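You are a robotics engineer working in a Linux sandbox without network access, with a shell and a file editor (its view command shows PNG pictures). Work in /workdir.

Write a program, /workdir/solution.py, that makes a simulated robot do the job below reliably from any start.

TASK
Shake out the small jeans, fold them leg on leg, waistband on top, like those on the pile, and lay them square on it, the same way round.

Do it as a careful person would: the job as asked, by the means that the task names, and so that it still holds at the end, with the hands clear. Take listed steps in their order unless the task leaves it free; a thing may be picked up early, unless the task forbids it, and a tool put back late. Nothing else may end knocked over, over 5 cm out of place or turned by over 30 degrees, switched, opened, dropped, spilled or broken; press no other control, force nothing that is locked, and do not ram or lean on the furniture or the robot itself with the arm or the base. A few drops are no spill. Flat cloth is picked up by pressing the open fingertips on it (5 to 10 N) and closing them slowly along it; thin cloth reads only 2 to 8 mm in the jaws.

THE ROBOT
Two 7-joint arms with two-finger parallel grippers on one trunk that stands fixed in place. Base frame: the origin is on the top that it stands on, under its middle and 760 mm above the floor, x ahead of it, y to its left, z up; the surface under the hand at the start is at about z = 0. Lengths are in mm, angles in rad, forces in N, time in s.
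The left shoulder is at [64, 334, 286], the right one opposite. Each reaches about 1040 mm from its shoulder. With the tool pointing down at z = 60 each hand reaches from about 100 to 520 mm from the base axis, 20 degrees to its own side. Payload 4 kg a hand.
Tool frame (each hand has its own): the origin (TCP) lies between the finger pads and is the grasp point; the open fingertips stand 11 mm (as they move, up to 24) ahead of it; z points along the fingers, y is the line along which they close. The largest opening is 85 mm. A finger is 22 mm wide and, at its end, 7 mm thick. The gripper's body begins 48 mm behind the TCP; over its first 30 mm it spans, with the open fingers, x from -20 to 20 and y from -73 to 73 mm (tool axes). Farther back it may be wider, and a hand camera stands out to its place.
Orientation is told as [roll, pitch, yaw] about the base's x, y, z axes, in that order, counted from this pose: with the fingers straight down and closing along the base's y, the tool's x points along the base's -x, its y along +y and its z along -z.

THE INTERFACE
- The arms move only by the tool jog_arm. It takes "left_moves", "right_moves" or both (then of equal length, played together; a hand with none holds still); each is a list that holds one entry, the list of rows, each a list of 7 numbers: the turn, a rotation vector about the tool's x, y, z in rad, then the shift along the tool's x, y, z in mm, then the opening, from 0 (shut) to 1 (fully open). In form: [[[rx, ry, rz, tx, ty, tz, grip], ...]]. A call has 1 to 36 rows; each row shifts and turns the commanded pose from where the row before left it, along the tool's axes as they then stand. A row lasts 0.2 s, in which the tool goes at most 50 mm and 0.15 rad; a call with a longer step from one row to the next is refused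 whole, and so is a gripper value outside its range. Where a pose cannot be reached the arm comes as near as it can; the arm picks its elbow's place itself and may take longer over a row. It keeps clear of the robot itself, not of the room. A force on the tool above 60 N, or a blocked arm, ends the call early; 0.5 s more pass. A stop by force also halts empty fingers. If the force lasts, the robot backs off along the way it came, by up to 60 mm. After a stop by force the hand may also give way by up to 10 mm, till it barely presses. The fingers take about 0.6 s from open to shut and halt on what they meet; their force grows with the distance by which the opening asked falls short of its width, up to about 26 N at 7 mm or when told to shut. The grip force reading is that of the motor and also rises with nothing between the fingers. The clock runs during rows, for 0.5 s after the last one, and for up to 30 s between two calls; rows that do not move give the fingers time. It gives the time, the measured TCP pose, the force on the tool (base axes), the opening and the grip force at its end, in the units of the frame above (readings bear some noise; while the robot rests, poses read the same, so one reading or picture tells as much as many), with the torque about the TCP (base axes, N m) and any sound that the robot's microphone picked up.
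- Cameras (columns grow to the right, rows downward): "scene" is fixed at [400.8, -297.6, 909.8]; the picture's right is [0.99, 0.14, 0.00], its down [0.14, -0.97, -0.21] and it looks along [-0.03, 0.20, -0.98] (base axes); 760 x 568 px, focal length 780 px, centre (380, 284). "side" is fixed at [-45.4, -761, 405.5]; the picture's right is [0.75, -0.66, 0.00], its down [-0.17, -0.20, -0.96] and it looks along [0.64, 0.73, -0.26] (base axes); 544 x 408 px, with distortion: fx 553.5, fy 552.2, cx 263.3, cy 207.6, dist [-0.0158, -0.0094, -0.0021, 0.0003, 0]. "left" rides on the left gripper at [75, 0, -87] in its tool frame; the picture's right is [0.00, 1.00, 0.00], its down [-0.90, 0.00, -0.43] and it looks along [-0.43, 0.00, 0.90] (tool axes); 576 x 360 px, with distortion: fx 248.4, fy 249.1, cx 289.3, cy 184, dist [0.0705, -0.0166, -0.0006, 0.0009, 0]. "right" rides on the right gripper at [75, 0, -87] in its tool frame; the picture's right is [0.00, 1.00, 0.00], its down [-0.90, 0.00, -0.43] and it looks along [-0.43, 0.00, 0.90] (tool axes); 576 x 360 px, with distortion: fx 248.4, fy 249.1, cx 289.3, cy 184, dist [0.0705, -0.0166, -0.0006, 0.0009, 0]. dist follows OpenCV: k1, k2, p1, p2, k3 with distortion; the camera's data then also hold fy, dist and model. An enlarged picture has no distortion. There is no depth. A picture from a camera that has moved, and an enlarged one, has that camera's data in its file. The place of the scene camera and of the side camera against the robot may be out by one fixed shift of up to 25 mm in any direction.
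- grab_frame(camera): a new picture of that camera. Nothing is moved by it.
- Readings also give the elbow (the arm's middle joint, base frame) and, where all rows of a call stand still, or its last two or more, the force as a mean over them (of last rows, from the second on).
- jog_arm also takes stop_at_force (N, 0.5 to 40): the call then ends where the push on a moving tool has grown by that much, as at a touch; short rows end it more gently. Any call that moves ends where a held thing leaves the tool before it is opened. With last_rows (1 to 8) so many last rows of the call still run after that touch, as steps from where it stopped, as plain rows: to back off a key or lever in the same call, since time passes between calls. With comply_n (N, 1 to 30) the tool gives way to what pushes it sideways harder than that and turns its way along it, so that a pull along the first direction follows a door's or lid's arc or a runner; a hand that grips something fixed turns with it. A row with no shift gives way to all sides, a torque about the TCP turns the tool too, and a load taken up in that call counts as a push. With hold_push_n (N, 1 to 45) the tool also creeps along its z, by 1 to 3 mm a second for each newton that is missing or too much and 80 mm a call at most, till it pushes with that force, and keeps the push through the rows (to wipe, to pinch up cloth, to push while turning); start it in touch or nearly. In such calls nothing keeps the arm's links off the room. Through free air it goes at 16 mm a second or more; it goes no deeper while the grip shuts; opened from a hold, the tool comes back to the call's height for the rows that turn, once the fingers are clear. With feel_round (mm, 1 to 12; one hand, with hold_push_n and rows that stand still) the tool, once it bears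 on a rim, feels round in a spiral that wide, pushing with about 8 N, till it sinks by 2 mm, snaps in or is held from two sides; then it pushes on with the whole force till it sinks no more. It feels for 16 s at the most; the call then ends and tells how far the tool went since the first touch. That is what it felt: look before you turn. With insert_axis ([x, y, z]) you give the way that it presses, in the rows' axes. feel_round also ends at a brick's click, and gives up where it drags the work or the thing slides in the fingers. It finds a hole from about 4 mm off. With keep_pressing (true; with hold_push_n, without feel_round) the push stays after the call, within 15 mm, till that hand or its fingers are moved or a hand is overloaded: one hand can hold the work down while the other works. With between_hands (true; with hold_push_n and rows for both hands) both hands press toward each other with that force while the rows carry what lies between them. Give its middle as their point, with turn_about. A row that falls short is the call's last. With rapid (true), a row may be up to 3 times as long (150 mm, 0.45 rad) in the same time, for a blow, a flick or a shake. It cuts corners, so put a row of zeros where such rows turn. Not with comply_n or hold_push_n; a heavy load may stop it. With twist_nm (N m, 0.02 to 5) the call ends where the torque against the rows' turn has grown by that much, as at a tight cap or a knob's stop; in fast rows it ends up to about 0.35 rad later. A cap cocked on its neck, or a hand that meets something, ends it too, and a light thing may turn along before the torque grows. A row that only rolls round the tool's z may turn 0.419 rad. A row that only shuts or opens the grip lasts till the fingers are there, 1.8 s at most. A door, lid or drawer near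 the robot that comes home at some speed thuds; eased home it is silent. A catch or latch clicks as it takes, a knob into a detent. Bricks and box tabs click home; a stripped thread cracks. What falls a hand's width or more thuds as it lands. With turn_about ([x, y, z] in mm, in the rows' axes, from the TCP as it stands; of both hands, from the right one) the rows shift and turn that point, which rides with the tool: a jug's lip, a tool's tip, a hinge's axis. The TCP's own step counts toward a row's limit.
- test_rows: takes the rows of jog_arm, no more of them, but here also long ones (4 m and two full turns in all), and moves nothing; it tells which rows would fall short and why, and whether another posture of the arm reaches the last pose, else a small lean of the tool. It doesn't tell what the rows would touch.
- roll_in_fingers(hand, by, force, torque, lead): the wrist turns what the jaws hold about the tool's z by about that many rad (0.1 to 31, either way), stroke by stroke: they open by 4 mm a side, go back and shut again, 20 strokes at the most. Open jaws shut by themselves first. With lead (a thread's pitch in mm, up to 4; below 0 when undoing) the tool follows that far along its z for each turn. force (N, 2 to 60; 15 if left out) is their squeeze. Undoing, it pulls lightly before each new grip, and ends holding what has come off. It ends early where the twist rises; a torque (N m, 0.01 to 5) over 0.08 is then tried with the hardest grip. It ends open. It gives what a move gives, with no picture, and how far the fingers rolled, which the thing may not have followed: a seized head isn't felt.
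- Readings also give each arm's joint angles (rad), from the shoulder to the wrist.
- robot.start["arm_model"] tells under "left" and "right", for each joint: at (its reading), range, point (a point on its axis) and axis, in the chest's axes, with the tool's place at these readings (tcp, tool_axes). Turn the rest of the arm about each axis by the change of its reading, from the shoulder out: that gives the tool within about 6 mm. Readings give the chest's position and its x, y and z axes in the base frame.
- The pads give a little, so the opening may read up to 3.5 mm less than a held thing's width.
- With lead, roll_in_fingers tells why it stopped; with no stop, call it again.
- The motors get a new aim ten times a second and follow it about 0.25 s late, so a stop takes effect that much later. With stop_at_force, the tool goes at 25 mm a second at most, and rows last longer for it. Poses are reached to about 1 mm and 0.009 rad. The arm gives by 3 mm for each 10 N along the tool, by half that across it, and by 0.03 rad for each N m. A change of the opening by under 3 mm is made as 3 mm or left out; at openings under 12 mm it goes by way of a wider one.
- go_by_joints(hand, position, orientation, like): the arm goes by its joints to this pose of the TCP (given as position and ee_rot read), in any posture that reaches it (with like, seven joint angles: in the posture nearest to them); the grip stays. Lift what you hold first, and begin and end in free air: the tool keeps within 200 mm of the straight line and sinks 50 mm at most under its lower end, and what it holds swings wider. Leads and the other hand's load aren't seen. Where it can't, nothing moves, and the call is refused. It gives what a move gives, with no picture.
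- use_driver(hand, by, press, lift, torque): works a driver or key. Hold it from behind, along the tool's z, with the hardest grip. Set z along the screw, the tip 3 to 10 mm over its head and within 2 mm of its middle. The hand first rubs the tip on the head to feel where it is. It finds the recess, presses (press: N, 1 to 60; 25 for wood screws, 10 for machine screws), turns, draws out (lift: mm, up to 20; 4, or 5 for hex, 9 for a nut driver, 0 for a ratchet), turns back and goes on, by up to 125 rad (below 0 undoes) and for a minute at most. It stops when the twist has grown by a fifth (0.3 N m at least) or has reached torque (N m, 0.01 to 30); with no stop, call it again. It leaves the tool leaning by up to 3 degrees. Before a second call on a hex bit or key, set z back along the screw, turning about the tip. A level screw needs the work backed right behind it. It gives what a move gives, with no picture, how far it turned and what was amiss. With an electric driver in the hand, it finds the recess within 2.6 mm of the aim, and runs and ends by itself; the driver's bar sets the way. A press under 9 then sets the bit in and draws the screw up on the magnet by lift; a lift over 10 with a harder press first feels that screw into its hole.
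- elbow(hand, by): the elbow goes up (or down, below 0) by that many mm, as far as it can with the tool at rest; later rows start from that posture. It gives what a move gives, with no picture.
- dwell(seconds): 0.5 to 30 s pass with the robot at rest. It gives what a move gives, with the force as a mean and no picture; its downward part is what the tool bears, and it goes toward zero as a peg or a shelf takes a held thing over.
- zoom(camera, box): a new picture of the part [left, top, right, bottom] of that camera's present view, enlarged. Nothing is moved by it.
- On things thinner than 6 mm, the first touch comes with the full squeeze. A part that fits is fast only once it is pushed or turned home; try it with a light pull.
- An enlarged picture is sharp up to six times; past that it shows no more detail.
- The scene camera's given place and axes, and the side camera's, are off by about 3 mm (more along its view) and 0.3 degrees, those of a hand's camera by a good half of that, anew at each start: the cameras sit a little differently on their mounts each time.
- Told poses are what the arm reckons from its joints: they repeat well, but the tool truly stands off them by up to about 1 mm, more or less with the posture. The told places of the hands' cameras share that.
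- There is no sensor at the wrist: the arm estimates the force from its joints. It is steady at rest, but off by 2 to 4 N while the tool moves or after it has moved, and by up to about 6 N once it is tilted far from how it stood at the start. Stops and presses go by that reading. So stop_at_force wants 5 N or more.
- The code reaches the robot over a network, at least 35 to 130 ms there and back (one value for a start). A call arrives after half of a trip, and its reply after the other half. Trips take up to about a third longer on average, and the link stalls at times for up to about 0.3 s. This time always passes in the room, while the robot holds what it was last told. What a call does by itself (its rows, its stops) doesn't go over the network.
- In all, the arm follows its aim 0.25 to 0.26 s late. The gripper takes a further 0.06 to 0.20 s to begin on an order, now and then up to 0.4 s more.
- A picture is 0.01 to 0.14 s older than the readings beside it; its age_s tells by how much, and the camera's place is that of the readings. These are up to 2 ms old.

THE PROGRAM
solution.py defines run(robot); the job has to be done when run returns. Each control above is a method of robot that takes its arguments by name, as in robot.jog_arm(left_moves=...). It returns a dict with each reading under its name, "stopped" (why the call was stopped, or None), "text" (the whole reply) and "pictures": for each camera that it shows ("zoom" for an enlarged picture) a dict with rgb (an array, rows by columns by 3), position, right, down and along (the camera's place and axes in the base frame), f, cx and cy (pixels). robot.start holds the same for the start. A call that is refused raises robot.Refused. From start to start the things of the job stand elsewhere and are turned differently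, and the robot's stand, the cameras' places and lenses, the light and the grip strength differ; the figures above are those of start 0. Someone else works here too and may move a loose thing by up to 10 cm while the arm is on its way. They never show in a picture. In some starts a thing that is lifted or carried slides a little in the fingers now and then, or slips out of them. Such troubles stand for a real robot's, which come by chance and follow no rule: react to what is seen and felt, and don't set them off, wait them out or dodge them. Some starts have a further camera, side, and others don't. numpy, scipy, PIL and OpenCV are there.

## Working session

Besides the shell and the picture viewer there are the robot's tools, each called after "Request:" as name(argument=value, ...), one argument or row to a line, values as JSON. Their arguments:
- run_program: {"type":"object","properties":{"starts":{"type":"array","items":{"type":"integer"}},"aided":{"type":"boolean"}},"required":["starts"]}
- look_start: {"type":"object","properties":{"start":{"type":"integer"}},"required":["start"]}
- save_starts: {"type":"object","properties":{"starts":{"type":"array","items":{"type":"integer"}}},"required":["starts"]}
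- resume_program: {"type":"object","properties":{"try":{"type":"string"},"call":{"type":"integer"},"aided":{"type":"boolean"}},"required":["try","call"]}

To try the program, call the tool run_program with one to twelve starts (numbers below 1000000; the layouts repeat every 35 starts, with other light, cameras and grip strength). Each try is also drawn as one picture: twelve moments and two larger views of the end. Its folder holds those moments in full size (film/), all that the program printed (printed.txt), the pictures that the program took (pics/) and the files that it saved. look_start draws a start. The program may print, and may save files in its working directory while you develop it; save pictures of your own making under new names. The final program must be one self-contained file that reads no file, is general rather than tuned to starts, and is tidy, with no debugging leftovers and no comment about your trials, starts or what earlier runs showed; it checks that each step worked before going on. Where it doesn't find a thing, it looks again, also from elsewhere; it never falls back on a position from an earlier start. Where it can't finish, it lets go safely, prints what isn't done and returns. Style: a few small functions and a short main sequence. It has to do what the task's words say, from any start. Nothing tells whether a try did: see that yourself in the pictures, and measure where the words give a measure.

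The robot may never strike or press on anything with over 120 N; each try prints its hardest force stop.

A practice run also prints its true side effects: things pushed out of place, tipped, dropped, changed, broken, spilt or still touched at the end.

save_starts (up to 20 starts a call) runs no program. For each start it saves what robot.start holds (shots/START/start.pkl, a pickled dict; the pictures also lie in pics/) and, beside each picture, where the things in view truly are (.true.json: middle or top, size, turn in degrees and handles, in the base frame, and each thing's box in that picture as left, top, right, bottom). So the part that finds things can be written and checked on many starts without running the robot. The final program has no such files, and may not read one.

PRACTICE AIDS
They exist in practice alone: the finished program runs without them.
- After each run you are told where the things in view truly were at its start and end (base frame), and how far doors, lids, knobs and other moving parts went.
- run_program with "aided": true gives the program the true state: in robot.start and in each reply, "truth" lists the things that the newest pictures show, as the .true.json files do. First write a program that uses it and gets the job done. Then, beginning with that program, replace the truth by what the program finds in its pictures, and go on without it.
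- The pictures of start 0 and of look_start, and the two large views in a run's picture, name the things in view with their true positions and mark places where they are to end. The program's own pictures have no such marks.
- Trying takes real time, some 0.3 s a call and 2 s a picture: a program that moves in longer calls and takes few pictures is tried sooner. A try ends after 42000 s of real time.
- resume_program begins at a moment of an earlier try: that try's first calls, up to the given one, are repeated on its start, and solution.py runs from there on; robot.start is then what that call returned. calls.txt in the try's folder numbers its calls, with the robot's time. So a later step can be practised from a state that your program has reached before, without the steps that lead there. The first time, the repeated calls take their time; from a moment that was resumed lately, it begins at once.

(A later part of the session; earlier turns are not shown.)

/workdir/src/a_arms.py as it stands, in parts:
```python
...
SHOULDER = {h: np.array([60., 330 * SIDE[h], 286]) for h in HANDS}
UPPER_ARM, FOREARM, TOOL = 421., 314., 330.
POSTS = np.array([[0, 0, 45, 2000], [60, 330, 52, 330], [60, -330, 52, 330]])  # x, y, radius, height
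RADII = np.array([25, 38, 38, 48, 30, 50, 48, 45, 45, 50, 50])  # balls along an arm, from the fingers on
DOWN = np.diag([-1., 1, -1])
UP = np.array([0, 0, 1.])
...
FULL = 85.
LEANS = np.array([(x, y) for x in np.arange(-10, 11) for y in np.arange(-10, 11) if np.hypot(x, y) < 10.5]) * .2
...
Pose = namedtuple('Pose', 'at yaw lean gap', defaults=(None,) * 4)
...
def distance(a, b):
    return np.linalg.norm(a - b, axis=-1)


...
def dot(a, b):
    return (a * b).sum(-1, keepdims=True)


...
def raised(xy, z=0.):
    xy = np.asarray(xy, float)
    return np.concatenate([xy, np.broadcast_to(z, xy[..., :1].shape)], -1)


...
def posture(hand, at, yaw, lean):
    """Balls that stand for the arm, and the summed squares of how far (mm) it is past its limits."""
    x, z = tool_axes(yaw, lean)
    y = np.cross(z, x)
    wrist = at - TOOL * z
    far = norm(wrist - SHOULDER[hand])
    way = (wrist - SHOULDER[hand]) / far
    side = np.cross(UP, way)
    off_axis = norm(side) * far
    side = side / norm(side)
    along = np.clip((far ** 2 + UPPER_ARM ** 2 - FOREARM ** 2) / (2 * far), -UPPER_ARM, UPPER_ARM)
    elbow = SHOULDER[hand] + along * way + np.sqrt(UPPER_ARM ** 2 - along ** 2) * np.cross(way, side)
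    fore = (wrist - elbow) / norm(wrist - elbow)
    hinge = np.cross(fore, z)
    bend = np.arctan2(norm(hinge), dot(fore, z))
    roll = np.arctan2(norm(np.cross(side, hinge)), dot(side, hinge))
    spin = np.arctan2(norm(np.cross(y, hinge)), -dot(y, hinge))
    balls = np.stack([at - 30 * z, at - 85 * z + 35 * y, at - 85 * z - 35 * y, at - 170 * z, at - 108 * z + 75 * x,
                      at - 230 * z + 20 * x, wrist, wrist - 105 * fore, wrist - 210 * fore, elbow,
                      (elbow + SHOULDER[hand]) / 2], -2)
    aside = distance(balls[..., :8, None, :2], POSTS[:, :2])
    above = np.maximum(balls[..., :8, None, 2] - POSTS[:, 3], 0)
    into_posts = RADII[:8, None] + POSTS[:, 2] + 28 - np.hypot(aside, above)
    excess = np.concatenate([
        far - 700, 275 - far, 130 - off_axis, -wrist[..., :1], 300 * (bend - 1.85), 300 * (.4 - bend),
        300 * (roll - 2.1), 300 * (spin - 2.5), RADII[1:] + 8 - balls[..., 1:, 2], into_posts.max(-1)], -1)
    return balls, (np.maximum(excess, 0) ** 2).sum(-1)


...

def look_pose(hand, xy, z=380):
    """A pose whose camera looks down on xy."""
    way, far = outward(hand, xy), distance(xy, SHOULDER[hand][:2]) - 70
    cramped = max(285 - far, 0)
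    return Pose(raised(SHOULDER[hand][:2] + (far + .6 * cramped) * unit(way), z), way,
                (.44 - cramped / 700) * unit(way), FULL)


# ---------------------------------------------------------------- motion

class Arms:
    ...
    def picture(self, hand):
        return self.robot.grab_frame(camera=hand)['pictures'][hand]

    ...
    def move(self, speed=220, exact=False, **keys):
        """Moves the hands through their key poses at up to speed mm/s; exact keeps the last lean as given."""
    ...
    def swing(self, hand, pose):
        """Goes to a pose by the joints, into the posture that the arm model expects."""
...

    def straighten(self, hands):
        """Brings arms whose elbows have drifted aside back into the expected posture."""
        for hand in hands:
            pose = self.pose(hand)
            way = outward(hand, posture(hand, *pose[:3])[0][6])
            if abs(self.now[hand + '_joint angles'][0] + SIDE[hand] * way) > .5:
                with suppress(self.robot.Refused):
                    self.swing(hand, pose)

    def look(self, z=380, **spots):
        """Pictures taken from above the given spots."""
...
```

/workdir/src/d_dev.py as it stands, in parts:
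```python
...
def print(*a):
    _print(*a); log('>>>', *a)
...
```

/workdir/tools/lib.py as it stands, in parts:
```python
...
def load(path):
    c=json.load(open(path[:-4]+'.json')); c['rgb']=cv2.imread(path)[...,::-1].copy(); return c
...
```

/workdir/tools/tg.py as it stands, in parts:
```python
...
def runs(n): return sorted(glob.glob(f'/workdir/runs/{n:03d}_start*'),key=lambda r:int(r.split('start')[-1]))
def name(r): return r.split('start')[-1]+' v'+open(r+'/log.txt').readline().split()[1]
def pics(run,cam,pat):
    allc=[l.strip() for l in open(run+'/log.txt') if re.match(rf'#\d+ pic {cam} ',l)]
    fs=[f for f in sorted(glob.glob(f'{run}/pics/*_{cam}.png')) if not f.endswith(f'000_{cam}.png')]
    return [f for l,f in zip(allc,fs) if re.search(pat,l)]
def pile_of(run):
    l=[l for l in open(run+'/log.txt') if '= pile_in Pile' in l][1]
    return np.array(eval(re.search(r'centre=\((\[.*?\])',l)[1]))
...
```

View /workdir/viz/a.png

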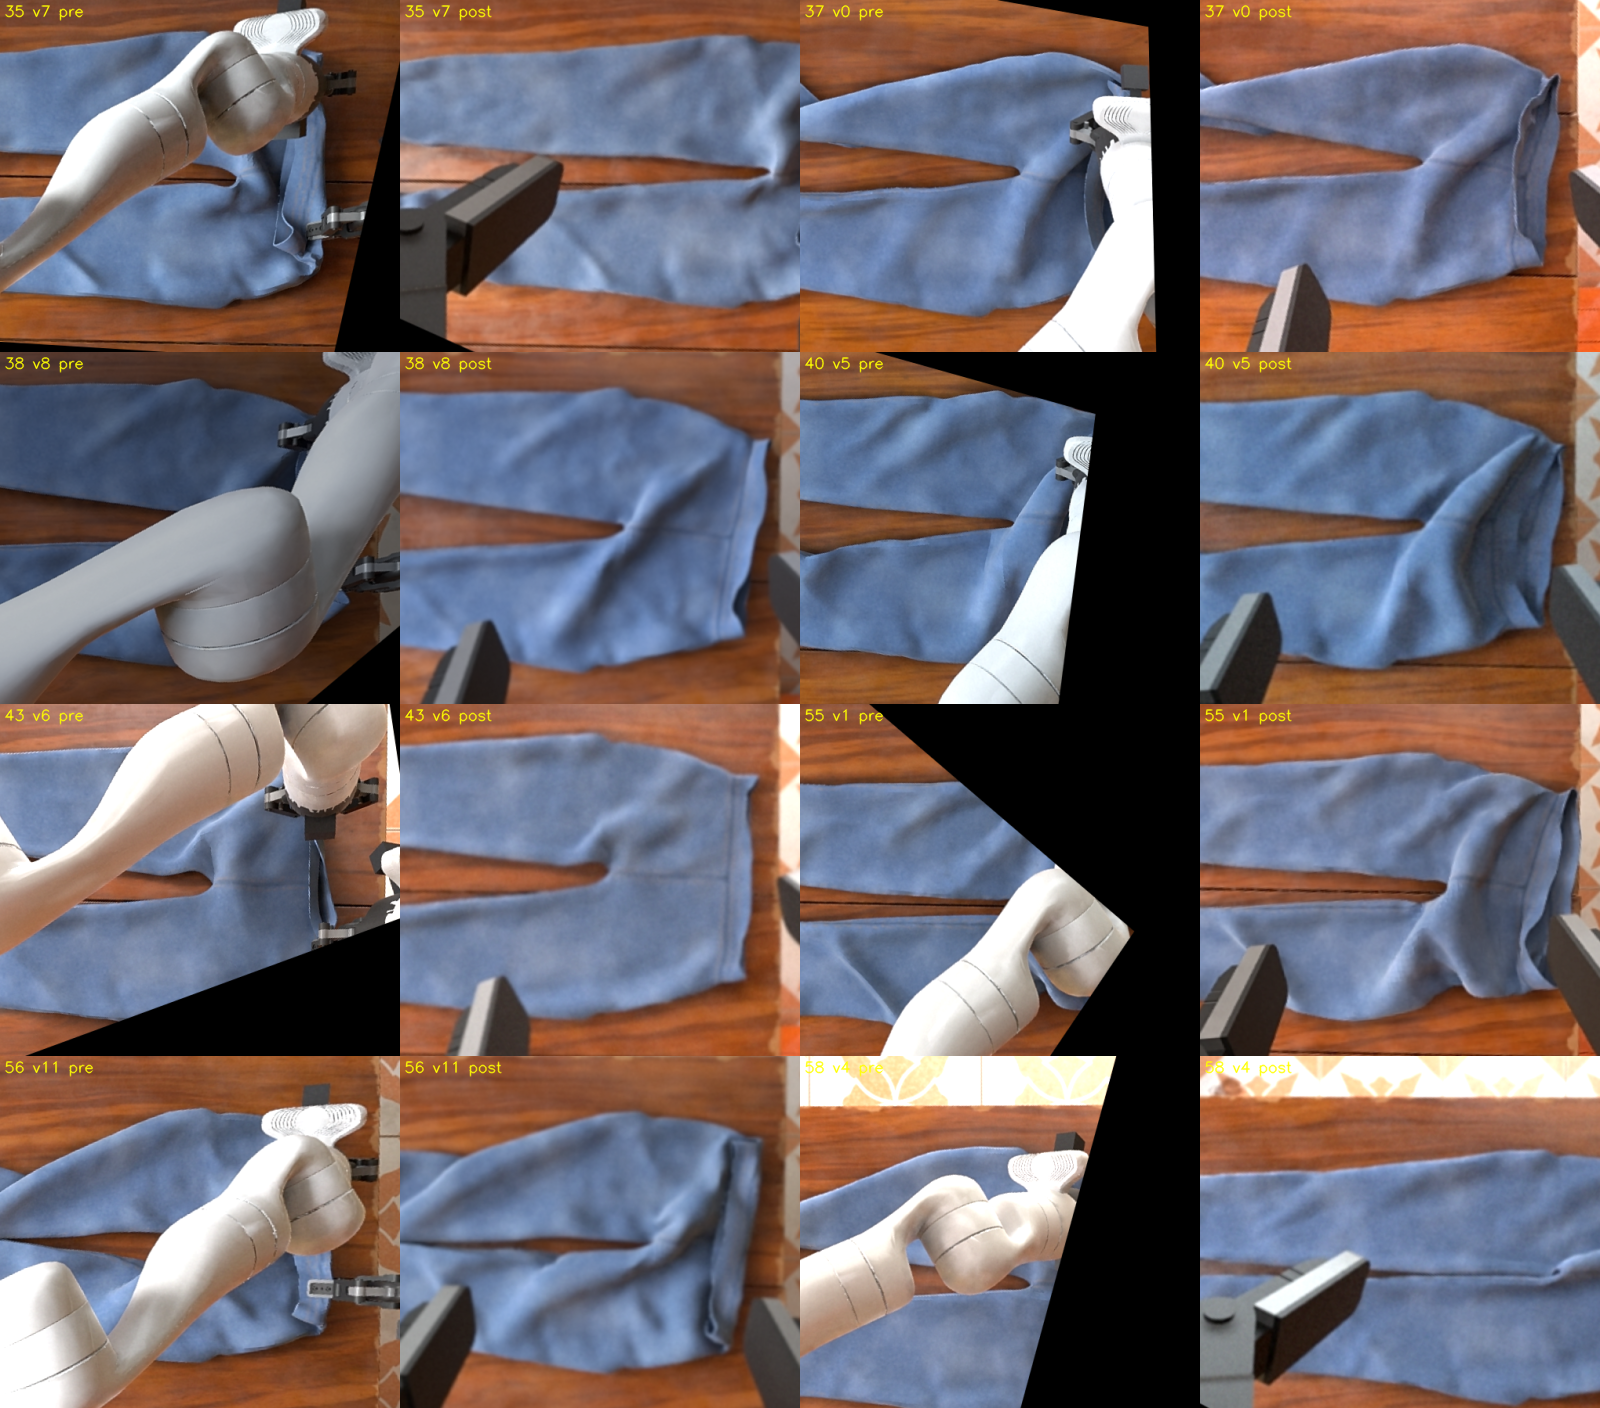

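```bash
cd /workdir; mkdir -p tools/old; cp src/a_arms.py tools/old/a10.py; cp src/b_vision.py tools/old/b10.py; cp src/c_task.py tools/old/c10.py
python3 - <<'E'
p='/workdir/src/a_arms.py'; s=open(p).read()
s=s.replace("""UPPER_ARM, FOREARM, TOOL = 421., 314., 330.
""","""UPPER_ARM, FOREARM, TOOL = 421., 314., 330.
ELBOW_ROOM = {'left': 185, 'right': 70}  # how far an elbow may swing out behind its shoulder
""")
s=s.replace("""    excess = np.concatenate([
        far - 700, 275 - far, 130 - off_axis, -wrist[..., :1], 300 * (bend - 1.85), 300 * (.4 - bend),
        300 * (roll - 2.1), 300 * (spin - 2.5), RADII[1:] + 8 - balls[..., 1:, 2], into_posts.max(-1)], -1)
""","""    behind = dot(elbow - SHOULDER[hand], np.cross(UP, side))
    excess = np.concatenate([
        far - 700, 275 - far, 130 - off_axis, -wrist[..., :1], behind - ELBOW_ROOM[hand], 300 * (bend - 1.85),
        300 * (.4 - bend), 300 * (roll - 2.1), 300 * (spin - 2.5), RADII[1:] + 8 - balls[..., 1:, 2],
        into_posts.max(-1)], -1)
""")
a=s.index('def look_pose'); b=s.index('# ---------------------------------------------------------------- motion')
s=s[:a]+'''def eased(hand, pose):
    """The pose with the least change of lean that brings it within easy reach."""
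    leans = pose.lean + LEANS / 2
    cost = posture(hand, pose.at, np.full(len(leans), pose.yaw), leans)[1] + 400 * distance(leans, pose.lean) ** 2
    return pose._replace(lean=leans[cost.argmin()])


def look_pose(hand, xy, z=450):
    """A pose whose camera looks down on xy."""
    return eased(hand, Pose(raised(xy - 56 * X, z), 0., .18 * X, FULL))


'''+s[b:]
a=s.index('    def straighten')
s=s[:a]+'''    def look(self, z=450, **spots):
        """Pictures taken from above the given spots."""
        for hand, xy in spots.items():
            pose = look_pose(hand, xy, z)
            try:
                if distance(self.pose(hand).at, pose.at) > 10:
                    self.swing(hand, pose)
            except self.robot.Refused:
                self.move(400, True, **{h: [look_pose(h, spots[h], z)] for h in spots})
        return [self.picture(h) for h in spots]

'''
open(p,'w').write(s)
E
cat > /tmp/e.py <<'E'
import sys; sys.path.insert(0,'/workdir/tools')
from tg import *
G={}; exec(open('/workdir/tools/old/a10.py').read()+open('/workdir/tools/old/b10.py').read(),G)
for r in runs(10):
    a,b=pics(r,'left','find_fold'),pics(r,'right','find_fold')
    if not a: continue
    pile=G['Pile'](pile_of(r),np.array([1.,0]),np.array([132,100.]))
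    P=G['jeans_in']([load(a[0]),load(b[0])],pile)
    n,near,far=G['waist_edge'](P,np.array([0,-1.])); m=(near+far)/2
    s=(m-P)@n; u=(P-m)@G['left_of'](-n)
    out=[]
    for st in (300,380,460,540,620,670):
        band=np.sort(u[np.abs(s-st)<5]); 
        if len(band)<3: continue
        k=np.diff(band).argmax(); out.append(f'{st}:[{band[0]:.0f},{band[k]:.0f}|{band[k+1]:.0f},{band[-1]:.0f}] {band[k]-band[0]:.0f}/{band[-1]-band[k+1]:.0f}')
    print(name(r),'L',s.max().round(),' '.join(out))
E
python3 /tmp/e.py; grep -h "= pile_in" runs/010_start{38,40,43,55,58}/log.txt | cut -c1-110
```

```text
35 v7 L 682.0 300:[-135,18|47,191] 153/145 380:[-116,27|70,196] 143/126 460:[-100,32|79,197] 132/117 540:[-85,37|91,207] 122/116 620:[-66,44|104,207] 110/104 670:[-59,-23|32,40] 36/8
37 v0 L 704.0 300:[-108,-7|36,189] 101/153 380:[-82,-3|51,186] 79/135 460:[-85,-9|60,185] 76/125 540:[-92,-8|63,183] 83/120 620:[-77,-33|70,183] 44/113 670:[68,186|188,188] 119/0
38 v8 L 697.0 300:[-139,19|59,209] 158/150 380:[-125,23|76,213] 148/136 460:[-110,25|95,220] 135/125 540:[-98,29|109,232] 127/123 620:[-82,28|130,244] 110/114 670:[-63,33|131,245] 97/114
40 v5 L 684.0 300:[-111,47|80,230] 158/150 380:[-85,60|108,244] 145/136 460:[-64,72|131,260] 135/129 540:[-42,88|148,270] 130/122 620:[-16,100|187,284] 115/97 670:[20,104|246,287] 84/41
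43 v6 L 719.0 300:[-152,15|49,203] 167/154 380:[-139,14|64,211] 154/147 460:[-125,14|80,211] 140/131 540:[-117,20|90,218] 137/127 620:[-108,25|101,224] 133/123 670:[-97,24|102,225] 121/123
55 v1 L 694.0 300:[-99,54|89,234] 153/145 380:[-76,69|114,242] 146/129 460:[-50,80|135,255] 130/119 540:[-28,94|159,280] 122/121 620:[-6,107|179,287] 113/108 670:[4,109|111,113] 105/2
56 v11 L 650.0 300:[-126,-126|-124,153] 0/276 380:[-107,-51|-49,139] 56/188 460:[-106,-106|-104,128] 0/232 540:[-107,11|35,141] 118/106 620:[-109,2|72,124] 110/52
58 v4 L 696.0 300:[-109,-108|-107,198] 1/305 380:[-87,59|61,201] 146/139 460:[-63,69|75,203] 131/128 540:[-47,83|85,211] 130/125 620:[-28,91|102,215] 118/113 670:[-16,82|109,212] 98/103
   = pile_in Pile(centre=([276.99,416.99]),along=([1.,0.]),half=([132.99,98.99]))
   = pile_in Pile(centre=([275.00,417.50]),along=([0.99,0.01]),half=([131.97,100.05]))
   = pile_in Pile(centre=([274.62,416.62]),along=([0.99,0.01]),half=([132.37,99.17]))
   = pile_in Pile(centre=([375.,363.]),along=([1.00e+00,-1.22e-16]),half=([131.,99.]))
   = pile_in Pile(centre=([375.00,364.99]),along=([1.00e+00,-1.22e-16]),half=([130.99,98.99]))
   = pile_in Pile(centre=([374.99,364.99]),along=([1.,0.]),half=([130.99,98.99]))
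   = pile_in None
   = pile_in None
   = pile_in Pile(centre=([328.,469.]),along=([1.00e+00,-1.22e-16]),half=([132.,101.]))
   = pile_in Pile(centre=([327.,466.]),along=([1.00e+00,-1.22e-16]),half=([131.,100.]))
   = pile_in Pile(centre=([327.,466.]),along=([1.00e+00,-1.22e-16]),half=([131.,100.]))
   = pile_in Pile(centre=([323.,369.]),along=([1.00e+00,-1.22e-16]),half=([131.,99.]))
   = pile_in Pile(centre=([321.99,368.99]),along=([1.,0.]),half=([129.99,98.99]))
   = pile_in Pile(centre=([322.,369.]),along=([1.00e+00,-1.22e-16]),half=([130.,99.]))
   = pile_in None
   = pile_in Pile(centre=([231.,163.]),along=([1.00e+00,-1.22e-16]),half=([137.,101.]))
   = pile_in Pile(centre=([228.,163.]),along=([1.00e+00,-1.22e-16]),half=([132.,101.]))
   = pile_in Pile(centre=([228.,162.99]),along=([1.00e+00,-1.22e-16]),half=([131.99,100.99]))
```

```bash
cd /workdir; diff tools/old/a10.py src/a_arms.py; diff -q tools/old/c10.py src/c_task.py; ls var | tail -3; ls runs | tail -2
```

```text
14a15
> ELBOW_ROOM = {'left': 185, 'right': 70}  # how far an elbow may swing out behind its shoulder
127a129
>     behind = dot(elbow - SHOULDER[hand], np.cross(UP, side))
129,130c131,133
<         far - 700, 275 - far, 130 - off_axis, -wrist[..., :1], 300 * (bend - 1.85), 300 * (.4 - bend),
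<         300 * (roll - 2.1), 300 * (spin - 2.5), RADII[1:] + 8 - balls[..., 1:, 2], into_posts.max(-1)], -1)
---
>         far - 700, 275 - far, 130 - off_axis, -wrist[..., :1], behind - ELBOW_ROOM[hand], 300 * (bend - 1.85),
>         300 * (.4 - bend), 300 * (roll - 2.1), 300 * (spin - 2.5), RADII[1:] + 8 - balls[..., 1:, 2],
>         into_posts.max(-1)], -1)
205c208,215
< def look_pose(hand, xy, z=380):
---
> def eased(hand, pose):
>     """The pose with the least change of lean that brings it within easy reach."""
>     leans = pose.lean + LEANS / 2
>     cost = posture(hand, pose.at, np.full(len(leans), pose.yaw), leans)[1] + 400 * distance(leans, pose.lean) ** 2
>     return pose._replace(lean=leans[cost.argmin()])
> 
> 
> def look_pose(hand, xy, z=450):
207,210c217
<     way, far = outward(hand, xy), distance(xy, SHOULDER[hand][:2]) - 70
<     cramped = max(285 - far, 0)
<     return Pose(raised(SHOULDER[hand][:2] + (far + .6 * cramped) * unit(way), z), way,
<                 (.44 - cramped / 700) * unit(way), FULL)
---
>     return eased(hand, Pose(raised(xy - 56 * X, z), 0., .18 * X, FULL))
314,323c321
<     def straighten(self, hands):
<         """Brings arms whose elbows have drifted aside back into the expected posture."""
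<         for hand in hands:
<             pose = self.pose(hand)
<             way = outward(hand, posture(hand, *pose[:3])[0][6])
<             if abs(self.now[hand + '_joint angles'][0] + SIDE[hand] * way) > .5:
<                 with suppress(self.robot.Refused):
<                     self.swing(hand, pose)
< 
<     def look(self, z=380, **spots):
---
>     def look(self, z=450, **spots):
325,330c323,329
<         try:
<             self.move(480, True, **{h: [look_pose(h, xy, z)] for h, xy in spots.items()})
<         except Trouble:
<             for hand, xy in spots.items():
<                 self.swing(hand, look_pose(hand, xy, z))
<         self.straighten(spots)
---
>         for hand, xy in spots.items():
>             pose = look_pose(hand, xy, z)
>             try:
>                 if distance(self.pose(hand).at, pose.at) > 10:
>                     self.swing(hand, pose)
>             except self.robot.Refused:
>                 self.move(400, True, **{h: [look_pose(h, spots[h], z)] for h in spots})
332d330
< 
e9_7
e9_8
e9_9
010_start58
010_start60
```

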